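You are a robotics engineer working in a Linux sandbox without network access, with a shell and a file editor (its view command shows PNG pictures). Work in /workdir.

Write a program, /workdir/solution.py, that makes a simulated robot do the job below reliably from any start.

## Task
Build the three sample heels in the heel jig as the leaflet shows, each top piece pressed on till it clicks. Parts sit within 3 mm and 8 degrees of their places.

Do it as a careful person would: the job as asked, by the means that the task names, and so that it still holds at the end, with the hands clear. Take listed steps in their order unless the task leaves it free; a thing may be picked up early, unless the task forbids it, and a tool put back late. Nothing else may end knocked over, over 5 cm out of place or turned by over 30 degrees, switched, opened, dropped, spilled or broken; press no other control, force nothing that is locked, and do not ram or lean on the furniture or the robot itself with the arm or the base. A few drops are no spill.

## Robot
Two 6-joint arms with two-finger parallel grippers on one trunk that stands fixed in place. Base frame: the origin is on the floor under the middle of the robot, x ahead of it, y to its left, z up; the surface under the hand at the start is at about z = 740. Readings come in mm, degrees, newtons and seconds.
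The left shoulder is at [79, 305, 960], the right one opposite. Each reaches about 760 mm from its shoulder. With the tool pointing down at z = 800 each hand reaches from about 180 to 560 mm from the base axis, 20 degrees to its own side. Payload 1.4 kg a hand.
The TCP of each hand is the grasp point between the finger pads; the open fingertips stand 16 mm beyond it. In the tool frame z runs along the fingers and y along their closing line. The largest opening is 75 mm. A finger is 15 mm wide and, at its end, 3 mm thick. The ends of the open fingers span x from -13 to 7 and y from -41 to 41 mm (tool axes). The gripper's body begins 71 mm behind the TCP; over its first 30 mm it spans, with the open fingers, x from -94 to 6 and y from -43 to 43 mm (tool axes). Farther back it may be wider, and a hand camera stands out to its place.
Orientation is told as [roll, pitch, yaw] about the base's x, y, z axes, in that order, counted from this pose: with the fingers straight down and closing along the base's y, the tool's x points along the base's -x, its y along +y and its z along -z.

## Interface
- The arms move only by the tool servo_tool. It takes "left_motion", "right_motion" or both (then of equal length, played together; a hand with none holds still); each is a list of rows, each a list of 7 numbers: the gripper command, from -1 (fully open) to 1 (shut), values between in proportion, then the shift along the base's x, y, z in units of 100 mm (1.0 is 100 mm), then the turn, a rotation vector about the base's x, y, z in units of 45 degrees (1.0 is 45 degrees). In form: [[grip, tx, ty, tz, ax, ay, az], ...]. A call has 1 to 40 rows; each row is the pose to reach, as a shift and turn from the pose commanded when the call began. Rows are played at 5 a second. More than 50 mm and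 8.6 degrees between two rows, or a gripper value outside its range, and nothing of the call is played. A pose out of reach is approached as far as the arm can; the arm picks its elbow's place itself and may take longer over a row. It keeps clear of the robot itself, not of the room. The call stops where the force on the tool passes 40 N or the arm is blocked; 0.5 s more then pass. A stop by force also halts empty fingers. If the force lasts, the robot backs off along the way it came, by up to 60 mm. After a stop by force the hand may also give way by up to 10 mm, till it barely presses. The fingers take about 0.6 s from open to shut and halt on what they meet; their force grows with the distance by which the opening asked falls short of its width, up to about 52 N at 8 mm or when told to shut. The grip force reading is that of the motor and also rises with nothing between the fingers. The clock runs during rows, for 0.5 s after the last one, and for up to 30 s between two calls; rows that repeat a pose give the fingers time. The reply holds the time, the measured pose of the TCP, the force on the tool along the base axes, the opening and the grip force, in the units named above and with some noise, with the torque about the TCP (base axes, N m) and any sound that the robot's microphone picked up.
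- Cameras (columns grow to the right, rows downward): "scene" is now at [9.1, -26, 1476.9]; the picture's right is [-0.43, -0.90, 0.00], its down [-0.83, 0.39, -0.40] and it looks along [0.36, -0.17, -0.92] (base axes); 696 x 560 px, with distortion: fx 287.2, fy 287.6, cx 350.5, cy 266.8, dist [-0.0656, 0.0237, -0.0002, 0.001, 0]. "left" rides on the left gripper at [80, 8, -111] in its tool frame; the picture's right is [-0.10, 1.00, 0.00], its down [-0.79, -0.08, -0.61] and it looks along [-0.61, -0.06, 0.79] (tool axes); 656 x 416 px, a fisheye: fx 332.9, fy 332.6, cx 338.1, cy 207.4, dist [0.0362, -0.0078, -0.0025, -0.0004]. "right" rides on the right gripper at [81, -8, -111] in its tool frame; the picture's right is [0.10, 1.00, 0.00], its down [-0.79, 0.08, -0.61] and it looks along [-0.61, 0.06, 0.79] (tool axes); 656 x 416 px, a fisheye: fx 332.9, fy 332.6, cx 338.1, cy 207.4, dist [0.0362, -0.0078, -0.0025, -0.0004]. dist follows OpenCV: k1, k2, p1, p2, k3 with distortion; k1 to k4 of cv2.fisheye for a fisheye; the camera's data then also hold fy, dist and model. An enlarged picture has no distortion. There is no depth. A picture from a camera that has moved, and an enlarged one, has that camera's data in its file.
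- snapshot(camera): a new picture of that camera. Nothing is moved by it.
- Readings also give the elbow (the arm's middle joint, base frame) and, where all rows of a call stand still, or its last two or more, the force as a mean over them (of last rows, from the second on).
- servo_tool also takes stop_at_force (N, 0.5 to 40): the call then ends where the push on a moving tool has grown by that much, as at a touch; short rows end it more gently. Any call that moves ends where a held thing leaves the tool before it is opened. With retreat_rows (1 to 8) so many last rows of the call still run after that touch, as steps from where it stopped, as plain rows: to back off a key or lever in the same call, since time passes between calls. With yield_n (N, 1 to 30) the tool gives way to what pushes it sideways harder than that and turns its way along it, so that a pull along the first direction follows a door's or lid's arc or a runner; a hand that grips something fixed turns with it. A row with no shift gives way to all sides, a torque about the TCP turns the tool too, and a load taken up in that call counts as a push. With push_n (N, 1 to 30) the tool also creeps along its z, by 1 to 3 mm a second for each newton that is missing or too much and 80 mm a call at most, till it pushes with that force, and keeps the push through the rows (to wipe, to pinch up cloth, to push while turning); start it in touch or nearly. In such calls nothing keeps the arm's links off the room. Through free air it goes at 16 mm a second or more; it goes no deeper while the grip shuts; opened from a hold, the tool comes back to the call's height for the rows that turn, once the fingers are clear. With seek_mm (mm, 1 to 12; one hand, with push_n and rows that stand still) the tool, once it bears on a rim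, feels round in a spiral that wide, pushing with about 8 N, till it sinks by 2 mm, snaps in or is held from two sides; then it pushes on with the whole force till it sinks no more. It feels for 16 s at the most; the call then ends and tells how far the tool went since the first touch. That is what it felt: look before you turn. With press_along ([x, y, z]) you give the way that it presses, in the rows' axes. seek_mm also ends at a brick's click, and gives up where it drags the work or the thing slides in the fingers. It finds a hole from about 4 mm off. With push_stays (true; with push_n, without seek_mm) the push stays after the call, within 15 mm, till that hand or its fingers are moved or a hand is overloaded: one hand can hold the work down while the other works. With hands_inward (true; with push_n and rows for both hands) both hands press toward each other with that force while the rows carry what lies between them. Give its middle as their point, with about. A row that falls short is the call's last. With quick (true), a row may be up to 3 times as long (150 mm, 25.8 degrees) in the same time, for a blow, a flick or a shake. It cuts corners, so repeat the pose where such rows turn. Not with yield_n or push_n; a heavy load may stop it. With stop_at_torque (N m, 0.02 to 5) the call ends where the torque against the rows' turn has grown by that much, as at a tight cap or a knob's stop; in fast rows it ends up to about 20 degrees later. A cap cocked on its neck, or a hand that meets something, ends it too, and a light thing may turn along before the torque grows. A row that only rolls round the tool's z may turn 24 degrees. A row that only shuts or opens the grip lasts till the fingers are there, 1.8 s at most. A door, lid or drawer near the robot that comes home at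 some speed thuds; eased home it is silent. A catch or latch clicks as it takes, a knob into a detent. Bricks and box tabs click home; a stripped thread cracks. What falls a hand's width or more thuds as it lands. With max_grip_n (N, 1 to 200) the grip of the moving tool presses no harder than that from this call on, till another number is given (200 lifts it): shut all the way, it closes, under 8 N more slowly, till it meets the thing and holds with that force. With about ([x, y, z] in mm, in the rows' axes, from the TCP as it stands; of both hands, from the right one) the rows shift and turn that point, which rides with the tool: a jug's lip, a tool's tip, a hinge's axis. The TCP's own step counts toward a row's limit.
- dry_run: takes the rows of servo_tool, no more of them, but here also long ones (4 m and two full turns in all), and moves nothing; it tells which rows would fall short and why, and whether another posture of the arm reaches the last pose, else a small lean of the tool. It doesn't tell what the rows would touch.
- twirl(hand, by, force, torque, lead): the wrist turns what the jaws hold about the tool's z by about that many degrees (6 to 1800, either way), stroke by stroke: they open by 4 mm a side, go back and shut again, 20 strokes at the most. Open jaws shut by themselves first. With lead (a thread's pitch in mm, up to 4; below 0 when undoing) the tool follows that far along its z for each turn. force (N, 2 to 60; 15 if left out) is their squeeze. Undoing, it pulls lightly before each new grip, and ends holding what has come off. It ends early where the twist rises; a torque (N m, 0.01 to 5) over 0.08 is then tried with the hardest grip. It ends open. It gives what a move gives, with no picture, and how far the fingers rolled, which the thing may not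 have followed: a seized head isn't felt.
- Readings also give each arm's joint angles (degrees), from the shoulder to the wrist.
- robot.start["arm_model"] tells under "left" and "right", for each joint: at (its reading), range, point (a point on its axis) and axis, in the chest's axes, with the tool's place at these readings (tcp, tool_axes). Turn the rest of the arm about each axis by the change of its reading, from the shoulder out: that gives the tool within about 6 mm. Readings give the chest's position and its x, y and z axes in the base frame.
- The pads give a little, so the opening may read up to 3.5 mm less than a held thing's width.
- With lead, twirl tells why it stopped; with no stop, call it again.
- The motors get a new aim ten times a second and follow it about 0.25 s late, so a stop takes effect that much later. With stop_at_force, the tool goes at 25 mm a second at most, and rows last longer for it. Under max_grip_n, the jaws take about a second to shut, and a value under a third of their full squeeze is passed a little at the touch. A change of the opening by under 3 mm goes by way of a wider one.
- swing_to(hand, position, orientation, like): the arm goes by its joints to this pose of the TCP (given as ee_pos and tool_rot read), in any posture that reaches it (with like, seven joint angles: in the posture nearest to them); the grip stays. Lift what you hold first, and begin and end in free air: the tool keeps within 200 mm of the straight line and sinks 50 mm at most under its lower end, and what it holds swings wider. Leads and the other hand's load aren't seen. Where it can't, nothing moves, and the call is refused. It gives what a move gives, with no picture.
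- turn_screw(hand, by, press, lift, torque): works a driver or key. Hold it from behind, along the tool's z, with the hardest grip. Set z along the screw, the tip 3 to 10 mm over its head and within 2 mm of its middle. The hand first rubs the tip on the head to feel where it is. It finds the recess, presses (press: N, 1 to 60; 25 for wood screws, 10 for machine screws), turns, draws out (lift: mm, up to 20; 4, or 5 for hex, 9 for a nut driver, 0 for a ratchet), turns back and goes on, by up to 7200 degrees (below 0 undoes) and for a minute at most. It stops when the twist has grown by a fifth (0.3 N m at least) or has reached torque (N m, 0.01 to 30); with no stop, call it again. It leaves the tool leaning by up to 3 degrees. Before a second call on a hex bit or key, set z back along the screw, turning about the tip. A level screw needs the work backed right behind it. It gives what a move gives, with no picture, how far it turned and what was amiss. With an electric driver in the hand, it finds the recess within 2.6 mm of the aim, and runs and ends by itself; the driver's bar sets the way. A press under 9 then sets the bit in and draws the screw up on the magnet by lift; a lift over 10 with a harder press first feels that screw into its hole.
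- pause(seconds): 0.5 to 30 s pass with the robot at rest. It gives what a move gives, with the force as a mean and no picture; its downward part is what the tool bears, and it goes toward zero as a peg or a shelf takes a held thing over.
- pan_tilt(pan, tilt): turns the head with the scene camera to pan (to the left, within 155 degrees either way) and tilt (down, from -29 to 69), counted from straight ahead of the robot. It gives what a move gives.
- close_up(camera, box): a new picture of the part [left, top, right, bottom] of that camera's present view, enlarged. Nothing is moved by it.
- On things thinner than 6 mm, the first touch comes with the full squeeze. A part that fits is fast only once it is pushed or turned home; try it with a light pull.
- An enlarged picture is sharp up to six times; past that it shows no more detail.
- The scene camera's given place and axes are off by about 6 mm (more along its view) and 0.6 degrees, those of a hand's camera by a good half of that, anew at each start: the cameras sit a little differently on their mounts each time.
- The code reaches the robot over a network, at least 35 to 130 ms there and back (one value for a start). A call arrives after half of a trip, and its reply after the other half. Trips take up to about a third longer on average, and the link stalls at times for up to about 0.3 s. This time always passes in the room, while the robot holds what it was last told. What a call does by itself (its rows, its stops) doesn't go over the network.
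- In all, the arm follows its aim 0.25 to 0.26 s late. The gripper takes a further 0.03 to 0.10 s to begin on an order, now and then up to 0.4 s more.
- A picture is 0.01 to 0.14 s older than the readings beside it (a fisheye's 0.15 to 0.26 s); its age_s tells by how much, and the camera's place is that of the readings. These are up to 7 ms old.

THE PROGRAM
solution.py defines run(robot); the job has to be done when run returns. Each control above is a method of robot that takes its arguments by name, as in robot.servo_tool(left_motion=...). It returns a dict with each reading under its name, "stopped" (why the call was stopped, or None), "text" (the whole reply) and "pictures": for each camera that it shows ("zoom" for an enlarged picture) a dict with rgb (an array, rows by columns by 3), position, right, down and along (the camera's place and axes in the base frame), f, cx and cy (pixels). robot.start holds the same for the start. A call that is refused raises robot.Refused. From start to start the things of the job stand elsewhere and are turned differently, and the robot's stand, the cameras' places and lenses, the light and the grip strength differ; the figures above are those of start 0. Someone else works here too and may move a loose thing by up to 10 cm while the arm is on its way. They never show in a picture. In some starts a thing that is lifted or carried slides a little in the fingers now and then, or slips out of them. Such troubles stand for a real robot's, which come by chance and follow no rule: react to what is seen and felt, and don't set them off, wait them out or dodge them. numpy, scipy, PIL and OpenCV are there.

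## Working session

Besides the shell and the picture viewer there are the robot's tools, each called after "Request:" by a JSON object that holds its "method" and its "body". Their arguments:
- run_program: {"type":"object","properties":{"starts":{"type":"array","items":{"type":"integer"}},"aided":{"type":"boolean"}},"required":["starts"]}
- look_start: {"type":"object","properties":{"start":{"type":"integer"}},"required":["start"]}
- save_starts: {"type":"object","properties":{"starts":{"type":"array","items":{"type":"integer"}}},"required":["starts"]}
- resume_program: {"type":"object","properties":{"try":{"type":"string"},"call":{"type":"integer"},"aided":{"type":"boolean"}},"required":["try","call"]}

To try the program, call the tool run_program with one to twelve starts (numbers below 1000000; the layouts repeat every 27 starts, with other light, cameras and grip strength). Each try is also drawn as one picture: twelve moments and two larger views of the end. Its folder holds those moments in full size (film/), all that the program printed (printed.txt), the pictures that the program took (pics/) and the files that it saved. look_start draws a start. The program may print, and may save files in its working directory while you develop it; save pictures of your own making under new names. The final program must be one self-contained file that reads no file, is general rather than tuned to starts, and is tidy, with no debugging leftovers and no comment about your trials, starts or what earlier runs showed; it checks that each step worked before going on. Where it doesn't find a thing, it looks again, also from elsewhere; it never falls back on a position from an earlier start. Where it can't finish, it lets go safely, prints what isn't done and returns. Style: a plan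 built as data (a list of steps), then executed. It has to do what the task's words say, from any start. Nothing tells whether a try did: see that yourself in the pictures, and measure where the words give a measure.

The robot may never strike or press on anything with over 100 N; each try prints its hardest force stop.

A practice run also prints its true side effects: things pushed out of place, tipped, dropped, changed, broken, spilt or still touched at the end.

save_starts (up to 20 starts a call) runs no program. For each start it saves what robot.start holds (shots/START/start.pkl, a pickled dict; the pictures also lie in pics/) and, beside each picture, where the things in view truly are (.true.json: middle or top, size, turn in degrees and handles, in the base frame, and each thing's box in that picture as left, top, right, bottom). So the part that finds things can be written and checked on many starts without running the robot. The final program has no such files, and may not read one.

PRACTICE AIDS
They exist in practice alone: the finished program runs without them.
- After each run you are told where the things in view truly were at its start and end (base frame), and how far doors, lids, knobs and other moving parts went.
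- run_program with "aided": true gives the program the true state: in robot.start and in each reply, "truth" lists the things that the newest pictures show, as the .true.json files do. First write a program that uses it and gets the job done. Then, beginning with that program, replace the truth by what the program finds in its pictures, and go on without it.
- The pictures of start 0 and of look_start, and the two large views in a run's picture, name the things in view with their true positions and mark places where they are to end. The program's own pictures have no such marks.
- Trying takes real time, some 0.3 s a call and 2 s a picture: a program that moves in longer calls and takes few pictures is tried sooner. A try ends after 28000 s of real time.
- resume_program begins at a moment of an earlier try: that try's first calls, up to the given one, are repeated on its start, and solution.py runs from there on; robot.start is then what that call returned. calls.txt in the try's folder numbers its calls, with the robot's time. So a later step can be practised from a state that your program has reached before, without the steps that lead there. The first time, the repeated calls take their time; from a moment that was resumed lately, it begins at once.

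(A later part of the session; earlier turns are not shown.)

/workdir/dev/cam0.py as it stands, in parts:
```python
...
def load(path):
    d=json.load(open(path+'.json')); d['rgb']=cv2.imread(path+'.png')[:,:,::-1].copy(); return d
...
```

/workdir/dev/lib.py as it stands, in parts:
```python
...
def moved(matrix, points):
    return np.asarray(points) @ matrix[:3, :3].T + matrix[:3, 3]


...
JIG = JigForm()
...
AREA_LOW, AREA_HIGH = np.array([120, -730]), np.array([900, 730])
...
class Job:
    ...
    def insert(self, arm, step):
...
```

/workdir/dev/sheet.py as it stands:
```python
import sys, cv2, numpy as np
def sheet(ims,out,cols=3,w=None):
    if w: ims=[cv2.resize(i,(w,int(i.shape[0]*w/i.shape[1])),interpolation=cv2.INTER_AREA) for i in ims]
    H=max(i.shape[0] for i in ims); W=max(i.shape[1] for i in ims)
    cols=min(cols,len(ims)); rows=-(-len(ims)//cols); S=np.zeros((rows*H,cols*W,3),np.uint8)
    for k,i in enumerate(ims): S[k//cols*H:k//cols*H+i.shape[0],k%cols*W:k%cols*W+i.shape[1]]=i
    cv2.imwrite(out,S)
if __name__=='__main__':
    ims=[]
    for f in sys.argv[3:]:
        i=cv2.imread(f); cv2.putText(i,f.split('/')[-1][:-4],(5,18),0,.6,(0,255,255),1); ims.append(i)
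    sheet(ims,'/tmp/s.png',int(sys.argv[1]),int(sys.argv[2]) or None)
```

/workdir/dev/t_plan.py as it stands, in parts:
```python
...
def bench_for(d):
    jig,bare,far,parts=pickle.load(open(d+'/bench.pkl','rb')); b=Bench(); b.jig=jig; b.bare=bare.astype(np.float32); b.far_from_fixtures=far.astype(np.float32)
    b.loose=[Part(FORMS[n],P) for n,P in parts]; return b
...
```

```bash
cd /workdir/dev && cat src/30_vision.py; cat t_plan.py t_leaf.py ctx.sh rep.sh ed.py; ls; ls /workdir /workdir/runs | head -150
```

```text
# ------------------------------------------------------------------------------------- pictures

WIDEST_SHIFT, FEWEST_POINTS, SEED_SPACING = 90, 25, 16.0


def sample(image, pixels):
    pixels = np.clip(pixels, -1e4, 1e4).astype(np.float32)
    return cv2.remap(image, pixels[..., 0], pixels[..., 1], cv2.INTER_LINEAR, borderMode=cv2.BORDER_REPLICATE)


class Picture:
    def __init__(self, data):
        self.image = cv2.GaussianBlur(data['rgb'].astype(np.float32), (0, 0), 0.7)
        self.size = np.array(self.image.shape[1::-1])
        left, _, right = np.linalg.svd(np.column_stack([data['right'], data['down'], data['along']]))
        self.pose = pose(data['position'])
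        self.pose[:3, :3] = left @ right
        self.focal = np.array([data['f'], data.get('fy', data['f'])])
        self.centre = np.array([data['cx'], data['cy']])
        self.lens, self.bend = data.get('model'), data.get('dist')
        self.edge_maps = None
        self.index = DEV['zooms'] = DEV.get('zooms', 0) + (not self.lens)  #dev

    def pixels(self, points):
        """Where points, given in the camera's frame, show."""
        flat = points[..., :2] / np.maximum(points[..., 2:], 1e-3)
        radius = length(flat)[..., None] + 1e-9
        if self.lens == 'fisheye':
            angle = np.arctan(radius)
            flat = flat * angle / radius * (1 + sum(k * angle**(2 * n + 2) for n, k in enumerate(self.bend)))
        elif self.lens:
            flat = flat * (1 + self.bend[0] * radius**2 + self.bend[1] * radius**4)
        return flat * self.focal + self.centre

    def shows(self, pixels):
        return ((pixels > 4) & (pixels < self.size - 5)).all(-1)

    def box(self, points, margin):
        """The part of this picture that holds these points of the camera's frame."""
        pixels = self.pixels(points)
        low = np.clip(pixels.min(0) - margin, 0, self.size - 80)
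        high = np.clip(pixels.max(0) + margin, low + 80, self.size)
        return [int(value) for value in (*low, *high)]

    def likely_shifts(self, pixels, normals, reach):
        """The shifts, up to reach pixels, that put many of these points on edges, each with its votes."""
        if self.edge_maps is None:
            half = cv2.pyrDown(self.image)
            slopes = [cv2.Sobel(half, -1, 1 - axis, axis) / 8 for axis in (0, 1)]
            across = [length(np.cos(angle) * slopes[0] + np.sin(angle) * slopes[1])
                      for angle in np.arange(12) * np.pi / 12]
            clear = [np.maximum(across[n] - 2 * across[n - 6], 0).astype(np.float32) for n in range(12)]
            soft = [cv2.GaussianBlur(cv2.dilate(m / (m + 3), np.ones((3, 3))), (0, 0), 1.2) for m in clear]
            self.edge_maps = [np.pad(edge_map, WIDEST_SHIFT // 2) for edge_map in soft]
        reach = int(reach / 2)
        span = 2 * reach + 1
        votes = np.zeros((span, span), np.float32)
        bins = np.round(np.arctan2(normals[:, 1], normals[:, 0]) * 12 / np.pi).astype(int) % 12
        for (u, v), index in zip(np.round(pixels / 2).astype(int) + WIDEST_SHIFT // 2 - reach, bins):
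            votes += self.edge_maps[index][v:v + span, u:u + span]
        rows, columns = np.nonzero((votes == cv2.dilate(votes, np.ones((7, 7)))) & (votes >= 0.7 * votes.max()))
        return [(votes[row, column], 2.0 * (np.array([column, row]) - reach)) for row, column in zip(rows, columns)]

    def nearest_edges(self, pixels, normals, printed, scale):
        """How far along each normal the likeliest edge lies, and how strong it is."""
        steps = np.arange(-int(3 * scale) - 2, int(3 * scale) + 3.0)
        line = pixels[:, None] + steps[:, None] * normals[:, None]
        sideways = normals[:, None, ::-1] * (-1.5, 1.5)
        profile = sum(sample(self.image, line + k * sideways) for k in (-1, 0, 1)) / 3
        change = (profile[:, 2:] - profile[:, :-2]) / 2
        slope = np.where(printed[:, None], np.maximum(-change.sum(2), 0) / np.sqrt(3), length(change))
        before, here, after = slope[:, :-2], slope[:, 1:-1], slope[:, 2:]
        peak = (here > before) & (here >= after) & (here > 1.5)
        offsets = steps[2:-2] + peak * 0.5 * (before - after) / np.minimum(before - 2 * here + after, -1e-6)
        best = np.arange(len(pixels)), (peak * np.sqrt(here) * np.exp(-0.5 * (offsets / scale)**2)).argmax(1)
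        return offsets[best], (peak * here)[best]


Fit = namedtuple('Fit', 'values quality count')


class Sketch:
    """The visible edges of some bodies in a picture, and how they move with a few unknowns.

    bodies(values) lists forms with their poses in the camera's frame; screens only hide things.
    """

    def __init__(self, picture, bodies, values, screens):
        listed = bodies(values)
        nudged = [bodies(values + step) for step in 1e-3 * np.eye(len(values))]
        pieces, rates = [], []
        for index, (form, place) in enumerate(listed):
            edges = form.edges(inverse(place)[:3, 3])
            points = moved(place, edges.points)
            pieces.append(edges._replace(points=points, tangents=edges.tangents @ place[:3, :3].T))
            rates.append(np.stack([1e3 * (moved(other[index][1], edges.points) - points) for other in nudged], -1))
        edges = joined(pieces)
        seen = (edges.weights > 0) & (edges.points[:, 2] > 20) & picture.shows(picture.pixels(edges.points))
        for form, place in [*listed, *screens]:
            back = inverse(place)
            for faces, margin in form.solids:
                seen[seen] = ~behind(faces, back[:3, 3], moved(back, edges.points[seen]), margin)
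        points, tangents, self.weights, self.printed = (part[seen] for part in edges)
        self.pixels = picture.pixels(points)
        lens = np.stack([100 * (picture.pixels(points + step) - self.pixels) for step in 0.01 * np.eye(3)], -1)
        self.normals = unit(np.einsum('nij,nj->ni', lens, tangents))[:, ::-1] * (1, -1)
        self.rates = lens @ np.concatenate(rates)[seen]
        self.across = np.einsum('ni,nij->nj', self.normals, self.rates)
        self.values = values

    def shifted(self, shift, spread):
        """The likeliest values that shift the whole sketch by so many pixels."""
        rates = self.rates.reshape(-1, len(spread))
        scale = 4.0 * len(self.pixels)
        wanted = np.tile(shift, len(self.pixels))
        return self.values + np.linalg.solve(rates.T @ rates / scale + np.diag(spread**-2), rates.T @ wanted / scale)

    def settle(self, picture, spread, scales):
        values = self.values
        for scale in scales:
            pixels = self.pixels + self.rates @ (values - self.values)
            offsets, strength = picture.nearest_edges(pixels, self.normals, self.printed, scale)
            wanted = offsets + self.across @ (values - self.values)
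            trust = self.weights**2 * strength / (strength + 4) / (0.8 * scale)**2
            for _ in range(3):
                misses = wanted - self.across @ (values - self.values)
                weighted = self.across.T * trust / (1 + (2 * misses / scale)**2)
                values = values + np.linalg.solve(weighted @ self.across + np.diag(spread**-2),
                                                  weighted @ misses - values / spread**2)
        self.hits = (np.abs(misses) < 1.2) & (strength > 0)
        return Fit(values, np.average(self.hits, weights=self.weights), len(self.hits))


def fit(picture, bodies, spread, screens=()):
    """Finds the unknowns, each about zero with its spread, that lay the bodies' edges on the picture's.

    The first two unknowns are shifts; where they are very unsure, a grid of them is searched.
    """
    spread = np.array(spread, float)
    local = np.r_[np.minimum(spread[:2], SEED_SPACING / 4), spread[2:]]
    seeds = int(np.round((3 * spread[0]) / SEED_SPACING)) if spread[0] > local[0] else 0
    guesses = []
    for seed in np.ndindex(2 * seeds + 1, 2 * seeds + 1):
        sketch = Sketch(picture, bodies, np.r_[SEED_SPACING * (np.array(seed) - seeds), 0 * spread[2:]], screens)
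        if len(sketch.pixels) >= FEWEST_POINTS:
            reach = min(8 + 3 * length(sketch.rates.mean(0) * local).max(), WIDEST_SHIFT)
            guesses += [(votes, sketch, shift) for votes, shift in picture.likely_shifts(sketch.pixels, sketch.normals, reach)]
            guesses += [(np.inf, sketch, np.zeros(2))] if not seeds else []
    best = Fit(0 * spread, 0.0, 0)
    kept = None  #dev
    for _, sketch, shift in sorted(guesses, key=lambda guess: -guess[0])[:6]:
        found = Fit(sketch.shifted(shift, local), 0.0, 0)
        for scales in ((5, 4, 3), (3, 2, 1.5), (1.5, 1.2)):
            sketch = Sketch(picture, bodies, found.values, screens)
            if len(sketch.pixels) < FEWEST_POINTS:
                break
            found = sketch.settle(picture, spread, scales)
        else:
            best = max(best, found, key=lambda candidate: candidate.quality)
            kept = sketch if best is found else kept  #dev
        if best.quality > 0.95:
            break
    dev_draw(picture, kept, best)  #dev
    return best


# The tones of the parts' tops, less the table's: log red / green, log blue / green, log brightness.
TONES = {'table': (0, 0, 0), 'orange': (0.64, -0.74, -0.08), 'tan': (0.31, -0.46, 0.28),
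         'brown': (0.47, -0.36, -0.46), 'cream': (0.20, -0.29, 0.47), 'red': (0.89, -0.21, -0.39),
         'grey': (0.13, -0.12, 0.02), 'black': (0.15, -0.13, -0.64)}
Sighting = namedtuple('Sighting', 'score pose')


class TopView:
    """A part of a picture redrawn as seen from above, one cell a millimetre, sorted by colour."""
    level = TABLE + 8

    def __init__(self, picture, low, high, screens=()):
        self.low, self.eye = np.array(low, float), picture.pose[:3, 3]
        x, y = np.meshgrid(np.arange(low[0], high[0]), np.arange(low[1], high[1]), indexing='ij')
        pixels = picture.pixels(moved(inverse(picture.pose), np.dstack([x, y, np.full(x.shape, self.level)])))
        self.seen = picture.shows(pixels)
        for points in screens:
            self.seen &= ~self.shadow(points, self.low, x.shape)
        logs = np.log(cv2.GaussianBlur(sample(picture.image, pixels), (0, 0), 0.8) + 6)
        tones = np.dstack([logs[..., 0] - logs[..., 1], logs[..., 2] - logs[..., 1], logs.mean(2)])
        blue = np.where(self.seen, 2 * tones[..., 1] - tones[..., 0], -9)
        bluest = np.percentile(blue[self.seen], 85) if self.seen.any() else -9
        overall = np.median(tones[np.abs(blue - bluest) < 0.12], axis=0)
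        plain = (self.seen & (length((tones - overall) / (0.07, 0.07, 0.6)) < 1)).astype(np.float32)[..., None]
        nearby = cv2.blur(plain, (91, 91))[..., None] + 0.02
        tones -= (cv2.blur(tones * plain, (91, 91)) + 0.02 * overall) / nearby
        misfits = np.stack([length((tones - tone) / (0.07, 0.07, 0.5 if name == 'table' else 0.22))
                            for name, tone in TONES.items()])
        self.colours = np.where(self.seen & (misfits.min(0) < 3.5), misfits.argmin(0), -1)
        self.table = self.colours == 0

    def shadow(self, points, low, shape):
        """The cells that the convex body round these points covers."""
        drop = (self.eye[2] - self.level) / np.maximum(self.eye[2] - points[:, 2:], 5)
        cells = (self.eye + (points - self.eye) * drop)[:, :2] - low
        hull = cv2.convexHull(np.round(16 * cells[:, ::-1]).astype(np.int32))
        return cv2.fillConvexPoly(np.zeros(shape, np.uint8), hull, 1, shift=4) > 0

    def evidence(self, colour):
        """Plus one where this colour shows and minus one on bare table."""
        return (self.colours == list(TONES).index(colour)).astype(np.float32) - self.table

    def spots(self, colour):
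        """The middles of the patches of this colour that are about as big as a part."""
        filled = cv2.GaussianBlur(np.maximum(self.evidence(colour), 0), (0, 0), 12)
        score = filled - cv2.GaussianBlur(1 - self.table.astype(np.float32), (0, 0), 50)
        peaks = (score == cv2.dilate(score, np.ones((41, 41)))) & (score > 0.05) & (filled > 0.35)
        return self.low + np.argwhere(peaks)

    def match(self, evidence, corners, spot, yaws, slack):
        """Where near the spot, and at which yaw, the body's shadow best covers the evidence."""
        half = int(length(corners[:, :2]).max()) + 22
        cell = np.round(spot - self.low).astype(int)
        window = np.pad(evidence, half + slack)[cell[0]:, cell[1]:][:2 * (half + slack), :2 * (half + slack)]
        spot, best = self.low + cell, Sighting(-1.0, None)
        for yaw in yaws:
            inside = self.shadow(moved(lying(*spot, yaw), corners), spot - half, (2 * half, 2 * half))
            ring = (cv2.dilate(inside.astype(np.uint8), np.ones((15, 15))) > 0) & ~inside
            pattern = (inside.astype(np.float32) - ring) / (inside.sum() + ring.sum())
            _, score, _, (dy, dx) = cv2.minMaxLoc(cv2.matchTemplate(window, pattern.astype(np.float32), cv2.TM_CCORR))
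            if score > best.score:
                best = Sighting(score, lying(*(spot + (dx, dy) - slack), yaw))
        return best

    def sightings(self, form):
        """The places where this form may lie, the likeliest first."""
        evidence, corners = self.evidence(form.colour), form.corners + (0, 0, TABLE)
        found = [self.match(evidence, corners, spot, range(-180, 180, 8), 14) for spot in self.spots(form.colour)]
        return sorted((Sighting(score, raised(place, TABLE)) for score, place in found if score > 0.4),
                      key=lambda sighting: -sighting.score)


def nudged(place, values):
    """A lying thing's pose, shifted along its own x and y and turned."""
    return place @ lying(*values[:3])


def refined(picture, form, place):
    """The pose of a lying thing as its edges in a picture of the head camera give it, and how well."""
    camera = inverse(picture.pose)
    found = fit(picture, lambda x: [(form, camera @ nudged(place, x) @ pose((0, 0, x[3]), (*x[4:], 0)))],
                (4, 4, 6, 2, 0.5, 0.5))
    return Sighting(found.quality, nudged(place, found.values))
import sys,re,glob
from lib import *
DEV['draw']=False; DEV['dir']='/tmp/f'; os.makedirs('/tmp/f',exist_ok=True)
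FORMS={s.form.name:s.form for s in BUILDING}
def bench_for(d):
    jig,bare,far,parts=pickle.load(open(d+'/bench.pkl','rb')); b=Bench(); b.jig=jig; b.bare=bare.astype(np.float32); b.far_from_fixtures=far.astype(np.float32)
    b.loose=[Part(FORMS[n],P) for n,P in parts]; return b
def job_for(b):
    job=Job.__new__(Job); job.bench=b; job.arms={}
    for s in SIDES:
        a=Arm.__new__(Arm); a.side=s; a.usual=np.zeros(6); job.arms[s]=a
    job.router=Router(b,job.arms); return job
def plan(b):
    job=job_for(b); out=[]
    for st in PLAN:
        txt=''
        for k in range(MOVES_A_STEP):
            try: m=job.next_move(st)
            except Trouble as t: txt+='FAIL(%s)'%t; return out+[txt]
            if not m: break
            q,ro=m; g=ro.grasp.pose@FINGERS_DOWN
            if q.form is not st.form: txt+='['+q.form.name[:3]+']'
            txt+='HOOK%d'%round(tilt_of(g)) if ro.hooked else '%s%d/%d'%(ro.side[0],round(yaw_of(g)),round(tilt_of(g)))
            txt+=('>' if ro.spot is not None else '')+('(%d)'%ro.cost if ro.cost>(60 if ro.spot is not None else 20) else '')
            if ro.spot is None: b.loose.remove(q); b.stacks[st.pocket].append(Part(q.form,b.place_for(st.pocket)))
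            else: q.pose=ro.spot
        else: txt+='LOOP'
        out.append(txt)
    return out
if __name__=='__main__':
  for d in sys.argv[1:]:
    b=bench_for(d); t0=time.time(); out=plan(b)
    odd=[o for o in out if re.search(r'HOOK|FAIL|LOOP|\[|\(|[lr]-?(12|24|102|114|156|168)/',o)]
    print(d[-7:],b.jig[:2,3].round(),' '.join(odd),round(time.time()-t0),flush=True)
import glob,cv2,numpy as np,os,sys
ims=[]
for d in sorted(sum((glob.glob('../runs/%s_start*'%p) for p in sys.argv[1:]),[])):
    fs=sorted(glob.glob(d+'/film/*')); 
    b=cv2.imread(fs[-1]); A=[cv2.imread(f) for f in fs[1:4]]
    df=np.min([cv2.absdiff(cv2.GaussianBlur(a,(0,0),1),cv2.GaussianBlur(b,(0,0),1)).max(2) for a in A],0)
    im=b//2+20; im[df>22]=(0,0,255); h,w=df.shape; im=cv2.resize(im[h//16:h*9//16,w//7:w*13//14],(300,156)); cv2.putText(im,d[8:],(3,14),0,.5,(0,255,255),1); ims.append(im)
while len(ims)%5: ims.append(0*ims[0])
cv2.imwrite('/tmp/s.png',np.vstack([np.hstack(ims[i:i+5]) for i in range(0,len(ims),5)]))
#!/bin/bash
# ctx.sh run pattern before [width]
grep -vE '\] part |  stack ' /workdir/runs/$1/notes.txt | grep -B${3:-8} -E "$2" | sed -E 's/ dq \[.*//; s/ +/ /g' | cut -c1-${4:-150}
#!/bin/bash
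# rep.sh prefix : short report of runs
cd /workdir/runs; for d in $1_start*; do echo "-- $d: $(tail -1 $d/printed.txt | cut -c1-80) attempts: $(grep -E ' IN |== STEP' $d/notes.txt | awk '/STEP/{if(n!="")printf "%d ",n+1; n=""} / IN /{n=$3} END{if(n!="")printf "%d",n+1}')"; grep -E '!!|HOOK|LIMIT' $d/notes.txt | sed -E 's/ +/ /g' | cut -c1-150; done
def sub(f,*pairs):
    f='/workdir/dev/src/'+f; t=open(f).read()
    for a,b in zip(pairs[::2],pairs[1::2]):
        assert t.count(a)>=1,(f,a); t=t.replace(a,b)
    open(f,'w').write(t)
def between(f,a,b,new):
    f='/workdir/dev/src/'+f; t=open(f).read(); i=t.index(a); j=t.index(b,i) if b else len(t)
    open(f,'w').write(t[:i]+new+t[j:])
__pycache__
base0.py
build.py
cal0.py
cal1.py
cal2.py
cal3.py
cal4.py
cal5.py
cal6.py
cal7.py
cal8.py
cam0.py
ctx.sh
ed.py
kin.py
lib.py
plot.py
rep.sh
sheet.py
src
src_024
stat1.py
t_dump.py
t_err.py
t_groove.py
t_leaf.py
t_load.py
t_plan.py
t_survey.py
t_zone.py
x_caps.py
x_drag.py
x_joint.py
x_noise.py
x_pinch.py
x_plate.py
x_survey.py
/workdir:
dev
pics
runs
shots
solution.py
start0

/workdir/runs:
002_start0
003_start0
004_start0
005_start0
006_start0
007_start1
007_start19
008_start3
009_start3
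010_start3
011_start3
012_start3
013_start3
014_start3
015_start3
016_start3
017_start3
018_start3
019_start0
019_start12
019_start4
019_start5
020_start0
020_start4
020_start9
021_start0
021_start9
022_start4
022_start9
023_start1
023_start13
024_start0
024_start1
024_start13
024_start17
024_start4
024_start9
025_start13
025_start2
025_start3
025_start5
025_start6
025_start9
026_start10
026_start11
026_start12
026_start14
026_start7
026_start8
027_start15
027_start16
027_start18
027_start19
027_start27
027_start7
```

```bash
cd /workdir/dev && ls ../runs/027_start15 ../runs/027_start15/film && grep -E '== STEP|!!|PUT|TEXT' ../runs/027_start15/notes.txt | cut -c1-200 | head -60; cat > /tmp/v.py <<'E'
import sys; sys.path.insert(0,'/workdir/dev')
from t_plan import *
ims=[]
for d in ['027_start15','027_start19','026_start12','025_start5']:
    b=bench_for('/workdir/runs/'+d)
    im=np.zeros(b.bare.shape+(3,),np.uint8); im[b.bare>0]=(120,80,40); im[b.far_from_fixtures<0.5]=(0,0,255)
    cv2.fillConvexPoly(im,(moved(b.jig,JIG.outline)[:,:2]-AREA_LOW)[:,::-1].astype(np.int32),(200,200,200))
    for p in b.loose: cv2.fillConvexPoly(im,cv2.convexHull((moved(p.pose,p.form.outline)[:,:2]-AREA_LOW)[:,::-1].astype(np.int32)),(0,200,200))
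    for x in range(200,900,100): im[x-120,::4]=255
    for y in range(-700,701,100): im[::4,y+730]=255
    im=np.ascontiguousarray(im[::-1,::-1]); cv2.putText(im,d,(10,40),0,1.3,(255,255,255),2); ims.append(cv2.resize(im,None,fx=.45,fy=.45,interpolation=cv2.INTER_AREA))
cv2.imwrite('/tmp/s.png',np.vstack([np.hstack(ims[:2]),np.hstack(ims[2:])]))
E
python3 /tmp/v.py
```

```text
../runs/027_start15:
bench.pkl
calls.txt
dump.pkl
film
film.png
fit001.jpg
fit002.jpg
fit003.jpg
fit004.jpg
fit005.jpg
fit006.jpg
fit007.jpg
fit008.jpg
fit009.jpg
fit010.jpg
fit011.jpg
fit012.jpg
fit013.jpg
fit014.jpg
fit015.jpg
fit016.jpg
fit017.jpg
fit018.jpg
fit019.jpg
fit020.jpg
fit021.jpg
fit022.jpg
fit023.jpg
fit024.jpg
fit025.jpg
fit026.jpg
fit027.jpg
fit028.jpg
fit029.jpg
fit030.jpg
fit031.jpg
fit032.jpg
fit033.jpg
fit034.jpg
fit035.jpg
fit036.jpg
fit037.jpg
fit038.jpg
fit039.jpg
fit040.jpg
fit041.jpg
fit042.jpg
fit043.jpg
fit044.jpg
fit045.jpg
fit046.jpg
fit047.jpg
fit048.jpg
fit049.jpg
fit050.jpg
fit051.jpg
fit052.jpg
fit053.jpg
fit054.jpg
fit055.jpg
fit056.jpg
fit057.jpg
fit058.jpg
fit059.jpg
fit060.jpg
fit061.jpg
fit062.jpg
fit063.jpg
fit064.jpg
fit065.jpg
fit066.jpg
fit067.jpg
fit068.jpg
fit069.jpg
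fit070.jpg
fit071.jpg
fit072.jpg
fit073.jpg
fit074.jpg
fit075.jpg
fit076.jpg
fit077.jpg
fit078.jpg
fit079.jpg
fit080.jpg
fit081.jpg
fit082.jpg
fit083.jpg
fit084.jpg
fit085.jpg
fit086.jpg
fit087.jpg
fit088.jpg
fit089.jpg
fit090.jpg
fit091.jpg
fit092.jpg
fit093.jpg
fit094.jpg
fit095.jpg
fit096.jpg
fit097.jpg
fit098.jpg
fit099.jpg
fit100.jpg
fit101.jpg
fit102.jpg
fit103.jpg
fit104.jpg
fit105.jpg
fit106.jpg
fit107.jpg
fit108.jpg
fit109.jpg
fit110.jpg
fit111.jpg
fit112.jpg
fit113.jpg
fit114.jpg
fit115.jpg
fit116.jpg
fit117.jpg
fit118.jpg
fit119.jpg
fit120.jpg
fit121.jpg
fit122.jpg
fit123.jpg
fit124.jpg
fit125.jpg
fit126.jpg
fit127.jpg
fit128.jpg
fit129.jpg
fit130.jpg
fit131.jpg
fit132.jpg
fit133.jpg
fit134.jpg
fit135.jpg
fit136.jpg
fit137.jpg
fit138.jpg
fit139.jpg
fit140.jpg
fit141.jpg
fit142.jpg
fit143.jpg
fit144.jpg
fit145.jpg
fit146.jpg
fit147.jpg
fit148.jpg
fit149.jpg
fit150.jpg
fit151.jpg
fit152.jpg
fit153.jpg
fit154.jpg
fit155.jpg
fit156.jpg
fit157.jpg
notes.txt
pics
printed.txt
solution.py

../runs/027_start15/film:
00_0s.png
01_52s.png
02_77s.png
03_119s.png
04_157s.png
05_236s.png
06_297s.png
07_413s.png
08_516s.png
09_724s.png
10_809s.png
11_903s.png
[9] == STEP  seat LOW low heel seat left 0.00 12.00 [246.3   89.57] False 18.01 t 6.00
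[15] == STEP  seat MEDIUM medium heel seat right 0.00 30.00 [ 578.65 -263.45] False 14.88 t 11.20
[18] !! TROUBLE the medium heel seat is held too low
[19]  PUT [ 371.24 -495.53  740.65] 10 1.31
[25] == STEP  seat MEDIUM medium heel seat right 0.00 18.00 [ 370.99 -492.34] False 1.22 t 116.80
[32] == STEP  seat HIGH high heel seat right 0.00 10.00 [ 337.62 -328.15] False 3.50 t 162.20
[38] == STEP  thread LOW large lift left 0.00 10.00 [406.36 285.28] False 0.00 t 68.20
[47] == STEP  thread MEDIUM large lift left 0.00 0.00 [276.18 275.65] False 16.48 t 238.90
[54] == STEP  thread HIGH large lift right 0.00 0.00 [ 283.05 -138.4 ] False 19.98 t 204.20
[62] == STEP  thread LOW middling lift left 180.00 10.00 [340.77 373.59] [310. 375.] 25.12 t 277.00
[65]  PUT [308.29 375.13 739.05] 5 1.60
[65] == STEP  thread LOW middling lift left 0.00 10.00 [308.29 375.13] False 0.16 t 351.80
[73] == STEP  thread MEDIUM middling lift left 180.00 10.00 [423.12 458.35] [310. 375.] 25.12 t 392.60
[76]  PUT [309.3  375.53 739.44] 5 1.78
[76] == STEP  thread MEDIUM middling lift left 0.00 10.00 [309.3  375.53] False 0.09 t 420.90
[84] == STEP  thread HIGH middling lift right 180.00 10.00 [ 440.21 -312.13] [ 340. -345.] 25.17 t 325.50
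[87]  PUT [ 336.69 -345.18  738.7 ] 5 1.01
[87] == STEP  thread HIGH middling lift right 0.00 10.00 [ 336.69 -345.18] False 0.20 t 492.40
[96] == STEP  thread MEDIUM small lift left 0.00 10.00 [394.64 552.88] False 0.00 t 468.00
[103] == STEP  thread HIGH small lift left 0.00 48.00 [237.64 -51.97] False 20.48 t 572.60
[113] == STEP  thread HIGH tiny lift left 180.00 30.00 [600.96 394.64] [ 310. -195.] 28.14 t 612.30
[116]  PUT [ 311.34 -195.54  741.76] 5 1.37
[116] == STEP  thread HIGH tiny lift right 0.00 10.00 [ 311.34 -195.54] False 0.00 t 541.20
[123] == STEP  cap LOW black top piece right 90.00 25.00 [ 212.85 -329.33] [ 310. -165.] 55.15 t 684.50
[126]   TEXT ['the right forearm leant on something, up to 7 N'] None
[126]  PUT [ 310.82 -166.59  740.51] 5 1.26
[126] == STEP  cap LOW black top piece left 0.00 25.00 [ 310.82 -166.59] False 2.46 t 648.80
[130]   TEXT ['heard: snap'] 'snap'
[131] == STEP  cap MEDIUM grey top piece right 180.00 10.00 [ 473.48 -202.29] [ 310. -165.] 27.35 t 717.00
[132] !! TROUBLE the grey top piece is not where it was
[138] == STEP  cap MEDIUM grey top piece right 0.00 18.00 [ 390.76 -336.27] False 29.20 t 765.10
[145]   TEXT ['heard: snap'] 'snap'
[146] == STEP  cap HIGH orange top piece left 180.00 25.00 [523.14 240.31] [ 310. -165.] 27.41 t 755.10
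[149]  PUT [ 309.95 -163.75  743.65] 5 1.46
[149] == STEP  cap HIGH orange top piece right 0.00 10.00 [ 309.95 -163.75] False 0.07 t 821.40
[157]   TEXT ['heard: snap'] 'snap'
```

View /tmp/s.png

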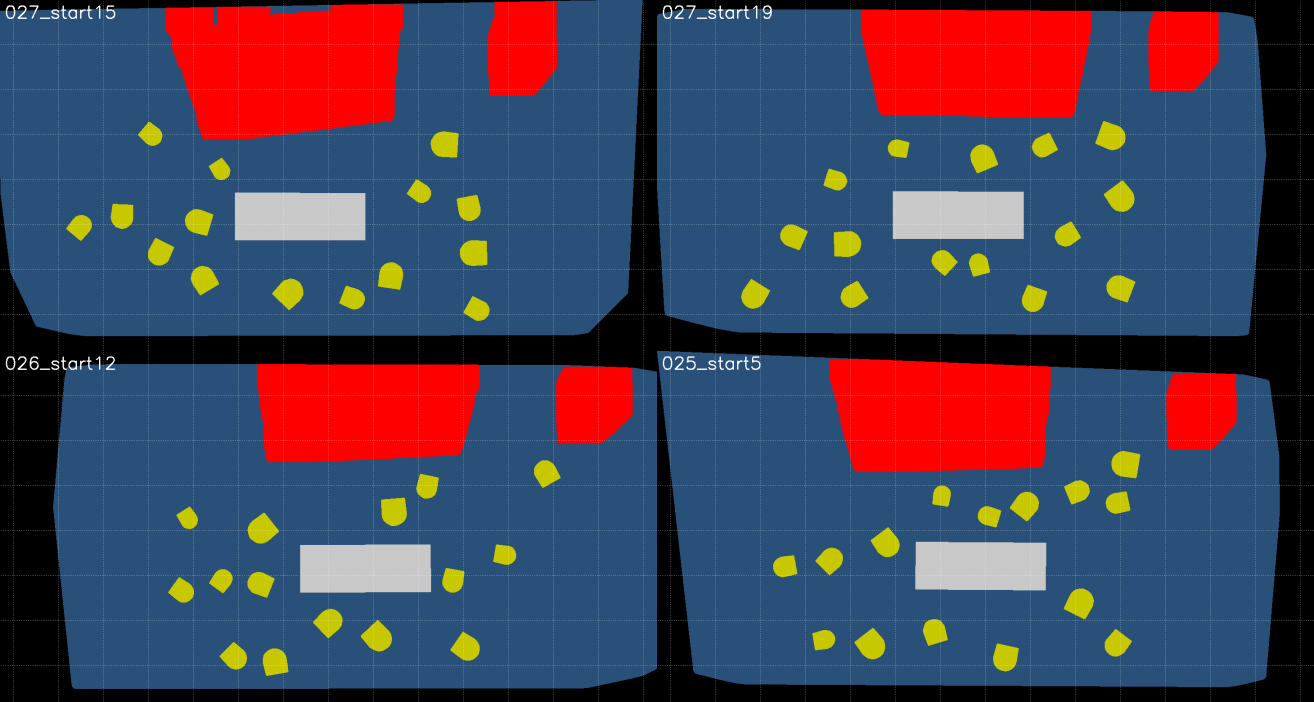

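```bash
cd /workdir/dev && python3 sheet.py 2 640 ../runs/027_start15/film/08_516s.png ../runs/027_start15/film/09_724s.png; head -c 1200 ../runs/027_start15/calls.txt; awk 'NR>=395 && NR<=425' ../runs/027_start15/calls.txt | cut -c1-150; grep -n -E '^\[11[3-6]\]' ../runs/027_start15/notes.txt | cut -c1-220; ls ../shots
```

```text
1 1.1 s pause
2 1.2 s snapshot
3 1.4 s close_up
4 2.6 s pause
5 2.7 s snapshot
6 2.9 s close_up
7 6.0 s servo_tool
8 11.2 s servo_tool
9 12.5 s pan_tilt
10 13.6 s pause
11 13.8 s snapshot
12 14.7 s close_up
13 15.0 s close_up
14 15.2 s close_up
15 15.3 s close_up
16 15.4 s close_up
17 15.6 s close_up
18 15.7 s close_up
19 38.1 s servo_tool
20 38.2 s close_up
21 40.2 s servo_tool
22 40.3 s close_up
23 42.6 s servo_tool
24 45.1 s servo_tool
25 46.3 s servo_tool
26 52.0 s servo_tool
27 52.1 s close_up
28 54.0 s servo_tool
29 54.1 s close_up
30 57.2 s servo_tool
31 57.4 s close_up
32 59.0 s servo_tool
33 60.5 s servo_tool
34 62.1 s servo_tool
35 62.3 s close_up
36 68.2 s servo_tool
37 76.7 s servo_tool
38 76.8 s close_up
39 79.6 s servo_tool
40 79.7 s close_up
41 81.9 s servo_tool
42 84.3 s servo_tool
43 85.6 s servo_tool
44 94.2 s servo_tool
45 94.4 s close_up
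46 102.1 s servo_tool
47 102.2 s close_up
48 103.9 s servo_tool
49 105.7 s servo_tool
50 107.0 s servo_tool
51 108.4 s servo_tool
52 109.9 s servo_tool
53 111.7 s servo_tool
54 116.8 s servo_tool
55 117.9 s pan_tilt
56 119.0 s pause
57 119.1 s snapshot
58 119.3 s close_up
59 119.4 s close_up
60 119.6 s close_up
61 119.7 s close_395 767.8 s close_up
396 768.0 s close_up
397 768.1 s close_up
398 768.2 s close_up
399 768.4 s close_up
400 777.9 s servo_tool
401 778.0 s close_up
402 780.2 s servo_tool
403 780.4 s close_up
404 782.4 s servo_tool
405 784.8 s servo_tool
406 786.0 s servo_tool
407 793.5 s servo_tool
408 793.6 s close_up
409 796.7 s servo_tool
410 796.8 s close_up
411 800.0 s servo_tool
412 800.1 s close_up
413 803.5 s servo_tool
414 803.6 s close_up
415 806.9 s servo_tool
416 807.0 s close_up
417 808.7 s servo_tool
418 808.9 s close_up
419 810.6 s servo_tool
420 812.0 s servo_tool
421 813.2 s servo_tool
422 821.4 s servo_tool
423 826.0 s servo_tool
424 826.2 s close_up
425 828.4 s servo_tool
641:[113] pocket HIGH [ 0.37  0.08 -0.63 -0.25  0.19 -0.23 -0.23 -1.09 -0.12 -0.3 ] 0.77 341
642:[113]   stack [  1.11 -85.12   1.37  -0.3 ] [  1.34 -84.95  15.42  -0.24] [  0.57 -84.81  23.42  -0.48] [  1.36 -85.43  31.42   0.04]
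643:[113]  CHECK [ 0.02 -0.   -0.   -0.08  0.04  0.02] 0.83 109
644:[113] == STEP  thread HIGH tiny lift left 180.00 30.00 [600.96 394.64] [ 310. -195.] 28.14 t 612.30
645:[113]   move [0.31 1.98 0.13] [ 0.2  -0.04  0.43] F [-5.2 -0.4 -0.1] sur [-0.14 -0.14  0.27 -0.15 -0.29  0.  ] dq [ 54.95  19.11 -35.69  30.17 -13.92   0.  ]
646:[114] sight tiny lift [ 1.2  -0.57  2.57 -0.16  0.91 -0.41  0.35] 0.99 133
647:[114]   move [-3.12 -2.4  -3.  ] [-0.03  0.59 -0.13] F [-3.5 -0.9  1.6] sur [ 0.23  0.   -0.6  -0.02 -0.06  0.09] dq [ 1.59  6.72 -2.4  -5.54 -0.42  1.2 ]
648:[115] sight tiny lift [ 0.06 -0.74 -0.29 -0.12  0.09 -0.04  0.17] 0.89 133
649:[115]   move [ 3.31 -1.37  3.29] [ 0.23 -0.9  -0.05] F [1.3 1.1 1. ] sur [ 0.    0.4  -0.    0.7  -0.19  0.  ] dq [ 0.    1.73  0.   -2.4   0.93  0.  ]
650:[115]   move [ 0.31 -1.04 -0.33] [-0.28 -0.18 -0.15] F [1.8 0.  0.8] sur [ 0.    0.09 -0.    0.32  0.32 -0.  ] dq [0.   0.35 0.   0.44 0.54 0.  ]
651:[115]  DOWN [ 0.36 -1.1  -0.35]
652:[115]   grip 0 14 40.60 14.80
653:[115]   grip 0 200 40.30 55.30
654:[115]   move [-0.89 -1.68 -0.7 ] [ 0.27  0.09 -0.33] F [ 0.4 -1.3  1.5] sur [ 0.19 -0.57  1.   -0.75  0.01 -0.16] dq [-64.45  -8.58   7.29  -1.88 -37.99  66.77]
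655:[116] load 0 0 0 [ 1.46  0.15 -0.81  0.   -0.43 -0.95] 0.77 110 gap 40.30
656:[116] load 3 0 0 [-1.52  0.15 -0.8   0.   -0.44 -0.95] 0.78 110 gap 40.30
657:[116] load -3 0 0 [ 4.44  0.15 -0.82 -0.   -0.43 -0.95] 0.77 110 gap 40.30
658:[116]   move [ 0.71 -1.28 -0.4 ] [-0.18 -0.08  0.27] F [-2.2  6.   0.5] sur [ 0.01 -0.18  0.19  0.34 -0.11  0.28] dq [-1.1   6.27 -6.43 -0.47  0.62 -1.4 ]
659:[116]   move [ 1.4  -1.41  7.16] [-0.54 -0.4   0.05] F [-2.9  4.7  2.8] sur [-0.    0.91 -0.   -0.03 -0.   -0.  ] dq [ 0.    1.97  0.   -1.33  0.    0.  ]
660:[116]  PUT [ 311.34 -195.54  741.76] 5 1.37
661:[116]   press 0 [1.21 0.28 0.51] [-0.1  -0.01  0.1 ] F [-2.4  4.2  0.3]
662:[116]   grip 54.30 200 54.30 0.00
663:[116]   move [ 0.9  0.  -0.9] [-0.01  0.09  0.05] F [-2.9  2.8 -0.7] sur [-0.   -0.24  0.25 -0.05  0.   -0.  ] dq [ 0.   -2.25 -1.11  3.36  0.    0.  ]
664:[116] == STEP  thread HIGH tiny lift right 0.00 10.00 [ 311.34 -195.54] False 0.00 t 541.20
665:[116]   move [ 1.57 -0.65  4.1 ] [ 0.7  -0.09  0.44] F [1.9 2.6 0.5] sur [ 0.38  0.8   0.23 -0.34 -0.16  0.83] dq [127.4  -53.92  46.05  35.26  14.56 -17.97]
666:[116]   move [-1.93 -0.6  -3.62] [-0.25  0.54 -0.12] F [ 0.6 -0.7  1.4] sur [-0.05 -0.68 -0.21  0.32  0.02 -0.17] dq [ 89.87   9.57  19.85 -32.86   9.67 -59.23]
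0
1
10
11
12
13
14
15
16
17
18
19
2
3
4
5
6
7
8
9
```

View /tmp/s.png

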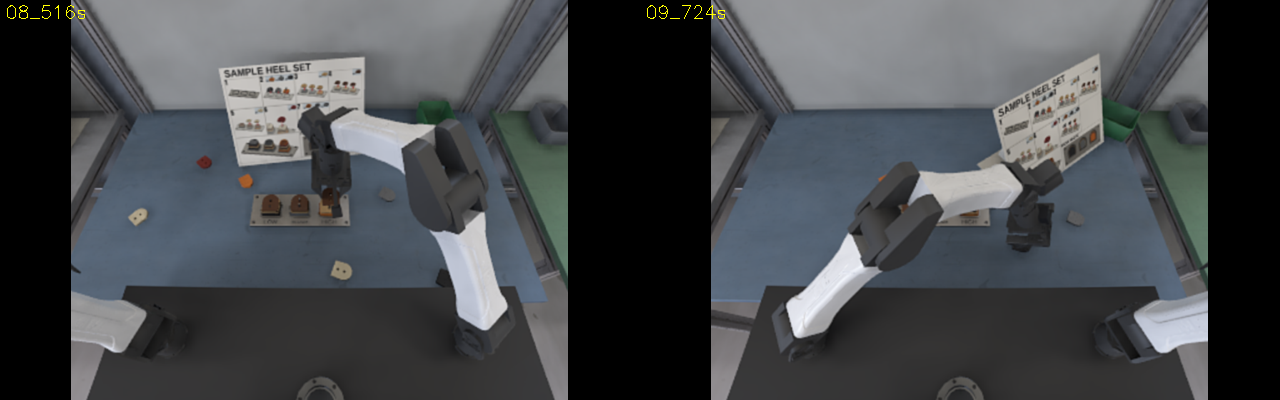

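```bash
cd /workdir/dev && grep -E '== STEP|!!| IN |HOME|CHECK|OFF|pocket' ../runs/027_start16/notes.txt | sed -E 's/ +/ /g' | cut -c1-150 | grep -B14 -A8 -m1 '!! TROUBLE'; python3 - <<'E'
import json
t=json.load(open('/workdir/shots/15/pics/000_scene.true.json')) if __import__('os').path.exists('/workdir/shots/15/pics/000_scene.true.json') else None
import glob
if t is None: print(glob.glob('/workdir/shots/15/*')+glob.glob('/workdir/shots/15/*/*'))
else:
    for x in (t if isinstance(t,list) else t.get('things',t)):
        s=json.dumps(x)
        if 'leaf' in s or 'bin' in s or 'card' in s: print(s[:400])
E
```

```text
[70] pocket LOW [ 1.39 1.02 1.01 -0.06 -0.13 0.17 0.17 -0.08 -0.55 -0.45] 0.94 261
[71] pocket LOW [-1.75 -1.39 -0.88 -0.1 0.11 -0.27 0.04 0.18 -0.55 -0.37] 0.83 198
[71] OFF [-2.03 1.24 -2.21] [ 0. 0.2 -0.18]
[72] pocket LOW [ 0.56 -0.05 -1.45 0.36 -0.98 -0.47 0.12 -0.45 -0.2 -0.08] 0.82 169
[72] IN 0 [ 3.21 -0.8 -3.1 ] [-0.57 -1.22 -1.11] wish [0. 0.]
[72] IN 0 [ 3.21 -0.8 -3.1 ] [-0.57 -1.22 -1.11] wish [0. 0.]
[73] pocket LOW [ 0.09 0.11 0.75 0.17 0. 0.21 -0.01 -0.45 -0.15 0. ] 0.84 172
[73] HOME [ 4.49 -1.88 11.15] [-0.47 -1.25 -1.06]
[74] pocket LOW [-0.38 -0.05 0.96 0.24 0.55 0.62 -0.02 -0.24 -0.71 0.21] 0.85 190
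[74] HOME [ 4.95 -1.65 11.76] [ 0.03 -1.01 -0.7 ]
[75] pocket LOW [ 0.17 0.12 0.63 0.01 0.09 0.11 -0.03 -0.21 -0.6 0.25] 0.86 196
[75] HOME [ 8.32 -4.21 12.11] [-0.28 -1.22 -0.85]
[76] pocket LOW [-0.79 0.02 -2.52 -0.79 0.6 -0.44 -0.02 -0.44 -0.54 -0.27] 0.66 329
[76] CHECK [-5.18 0.5 1.2 -0.08 2.09 -0.18] 0.79 126
[76] !! TROUBLE the middling lift does not lie in its place
[82] == STEP thread LOW middling lift right 0.00 18.00 [ 444.97 -506.08] False 6.18 t 416.00
[86] pocket LOW [ -0.26 -11.15 -2.81 -1.16 -0.07 0.02 -0.04 0.13 -0.59 0.08] 0.92 287
[87] pocket LOW [-0.18 1.15 -1.69 0.59 -0.39 0.42 0.35 -0.04 -0.38 0.07] 0.76 195
[87] OFF [ 0.31 -1.04 -3.37] [0.41 0.08 0.4 ]
[88] pocket LOW [-0.15 0.29 0.64 -0.34 -0.14 -0.03 0.2 -0.11 -0.35 -0. ] 0.85 165
[88] IN 0 [ 2.02 2.08 -2.24] [ 0.57 -0.01 0.52] wish [0. 0.]
[88] IN 0 [ 2.02 2.08 -2.24] [ 0.57 -0.01 0.52] wish [0. 0.]
[89] pocket LOW [-0.07 -0.47 0.02 0.13 0.2 -0.07 0.16 -0.39 -0.45 -0.06] 0.83 143
```

```bash
cd /workdir/dev && ls ../shots/15 ../shots/15/pics; python3 - <<'E'
import json,glob
f=glob.glob('/workdir/shots/15/**/*scene*.true.json',recursive=True)[0]
t=json.load(open(f)); print(type(t), list(t)[:5] if isinstance(t,dict) else len(t))
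for x in (t if isinstance(t,list) else sum((v for v in t.values() if isinstance(v,list)),[])):
    print(json.dumps(x)[:220])
E
python3 sheet.py 3 520 ../runs/027_start16/fit07[1-6].jpg
```

```text
../shots/15:
pics
start.pkl

../shots/15/pics:
000_left.json
000_left.png
000_left.true.json
000_right.json
000_right.png
000_right.true.json
000_scene.json
000_scene.png
000_scene.true.json
<class 'dict'> ['time_s', 'things']
{"name": "low heel seat", "centre": [246.0, 82.0, 758.0], "size": [56.0, 60.0, 36.0], "yaw": -134.0, "tilt": 0, "foot_top_z": [740.0, 776.0], "box": [307, 269, 343, 304]}
{"name": "large lift", "centre": [276.0, 274.0, 744.0], "size": [52.0, 57.0, 8.0], "yaw": -58.0, "tilt": 0, "foot_top_z": [740.0, 748.0], "box": [222, 245, 252, 276]}
{"name": "middling lift", "centre": [414.0, 454.0, 744.0], "size": [49.0, 54.0, 8.0], "yaw": 86.0, "tilt": 0, "foot_top_z": [740.0, 748.0], "box": [160, 178, 186, 202]}
{"name": "medium heel seat", "centre": [573.0, -259.0, 762.0], "size": [56.0, 60.0, 44.0], "yaw": -3.0, "tilt": 0, "foot_top_z": [740.0, 784.0]}
{"name": "large lift", "centre": [284.0, -141.0, 744.0], "size": [52.0, 57.0, 8.0], "yaw": -98.0, "tilt": 0, "foot_top_z": [740.0, 748.0], "box": [427, 267, 457, 298]}
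{"name": "middling lift", "centre": [332.0, 371.0, 744.0], "size": [49.0, 54.0, 8.0], "yaw": 64.0, "tilt": 0, "foot_top_z": [740.0, 748.0], "box": [185, 212, 214, 241]}
{"name": "small lift", "centre": [392.0, 545.0, 744.0], "size": [45.0, 51.0, 8.0], "yaw": -130.0, "tilt": 0, "foot_top_z": [740.0, 748.0], "box": [122, 184, 142, 208]}
{"name": "high heel seat", "centre": [333.0, -323.0, 766.0], "size": [56.0, 60.0, 52.0], "yaw": 1.0, "tilt": 0, "foot_top_z": [740.0, 792.0], "box": [518, 254, 554, 283]}
{"name": "large lift", "centre": [403.0, 286.0, 744.0], "size": [52.0, 57.0, 8.0], "yaw": -17.0, "tilt": 0, "foot_top_z": [740.0, 748.0], "box": [231, 191, 262, 219]}
{"name": "middling lift", "centre": [431.0, -314.0, 744.0], "size": [49.0, 54.0, 8.0], "yaw": 101.0, "tilt": 0, "foot_top_z": [740.0, 748.0], "box": [533, 213, 539, 220]}
{"name": "small lift", "centre": [233.0, -58.0, 744.0], "size": [45.0, 51.0, 8.0], "yaw": 159.0, "tilt": 0, "foot_top_z": [740.0, 748.0], "box": [381, 284, 411, 313]}
{"name": "tiny lift", "centre": [593.0, 388.0, 744.0], "size": [42.0, 48.0, 8.0], "yaw": 140.0, "tilt": 0, "foot_top_z": [740.0, 748.0], "box": [209, 117, 231, 137]}
{"name": "top piece", "centre": [207.0, -334.0, 744.0], "size": [45.0, 51.0, 9.0], "yaw": 151.0, "tilt": 0, "foot_top_z": [740.0, 749.0], "box": [524, 315, 556, 341]}
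{"name": "top piece", "centre": [468.0, -206.0, 744.0], "size": [42.0, 48.0, 9.0], "yaw": 146.0, "tilt": 0, "foot_top_z": [740.0, 749.0], "box": [463, 190, 489, 214]}
{"name": "top piece", "centre": [517.0, 236.0, 744.0], "size": [38.0, 44.0, 9.0], "yaw": 123.0, "tilt": 0, "foot_top_z": [740.0, 749.0], "box": [267, 151, 287, 171]}
```

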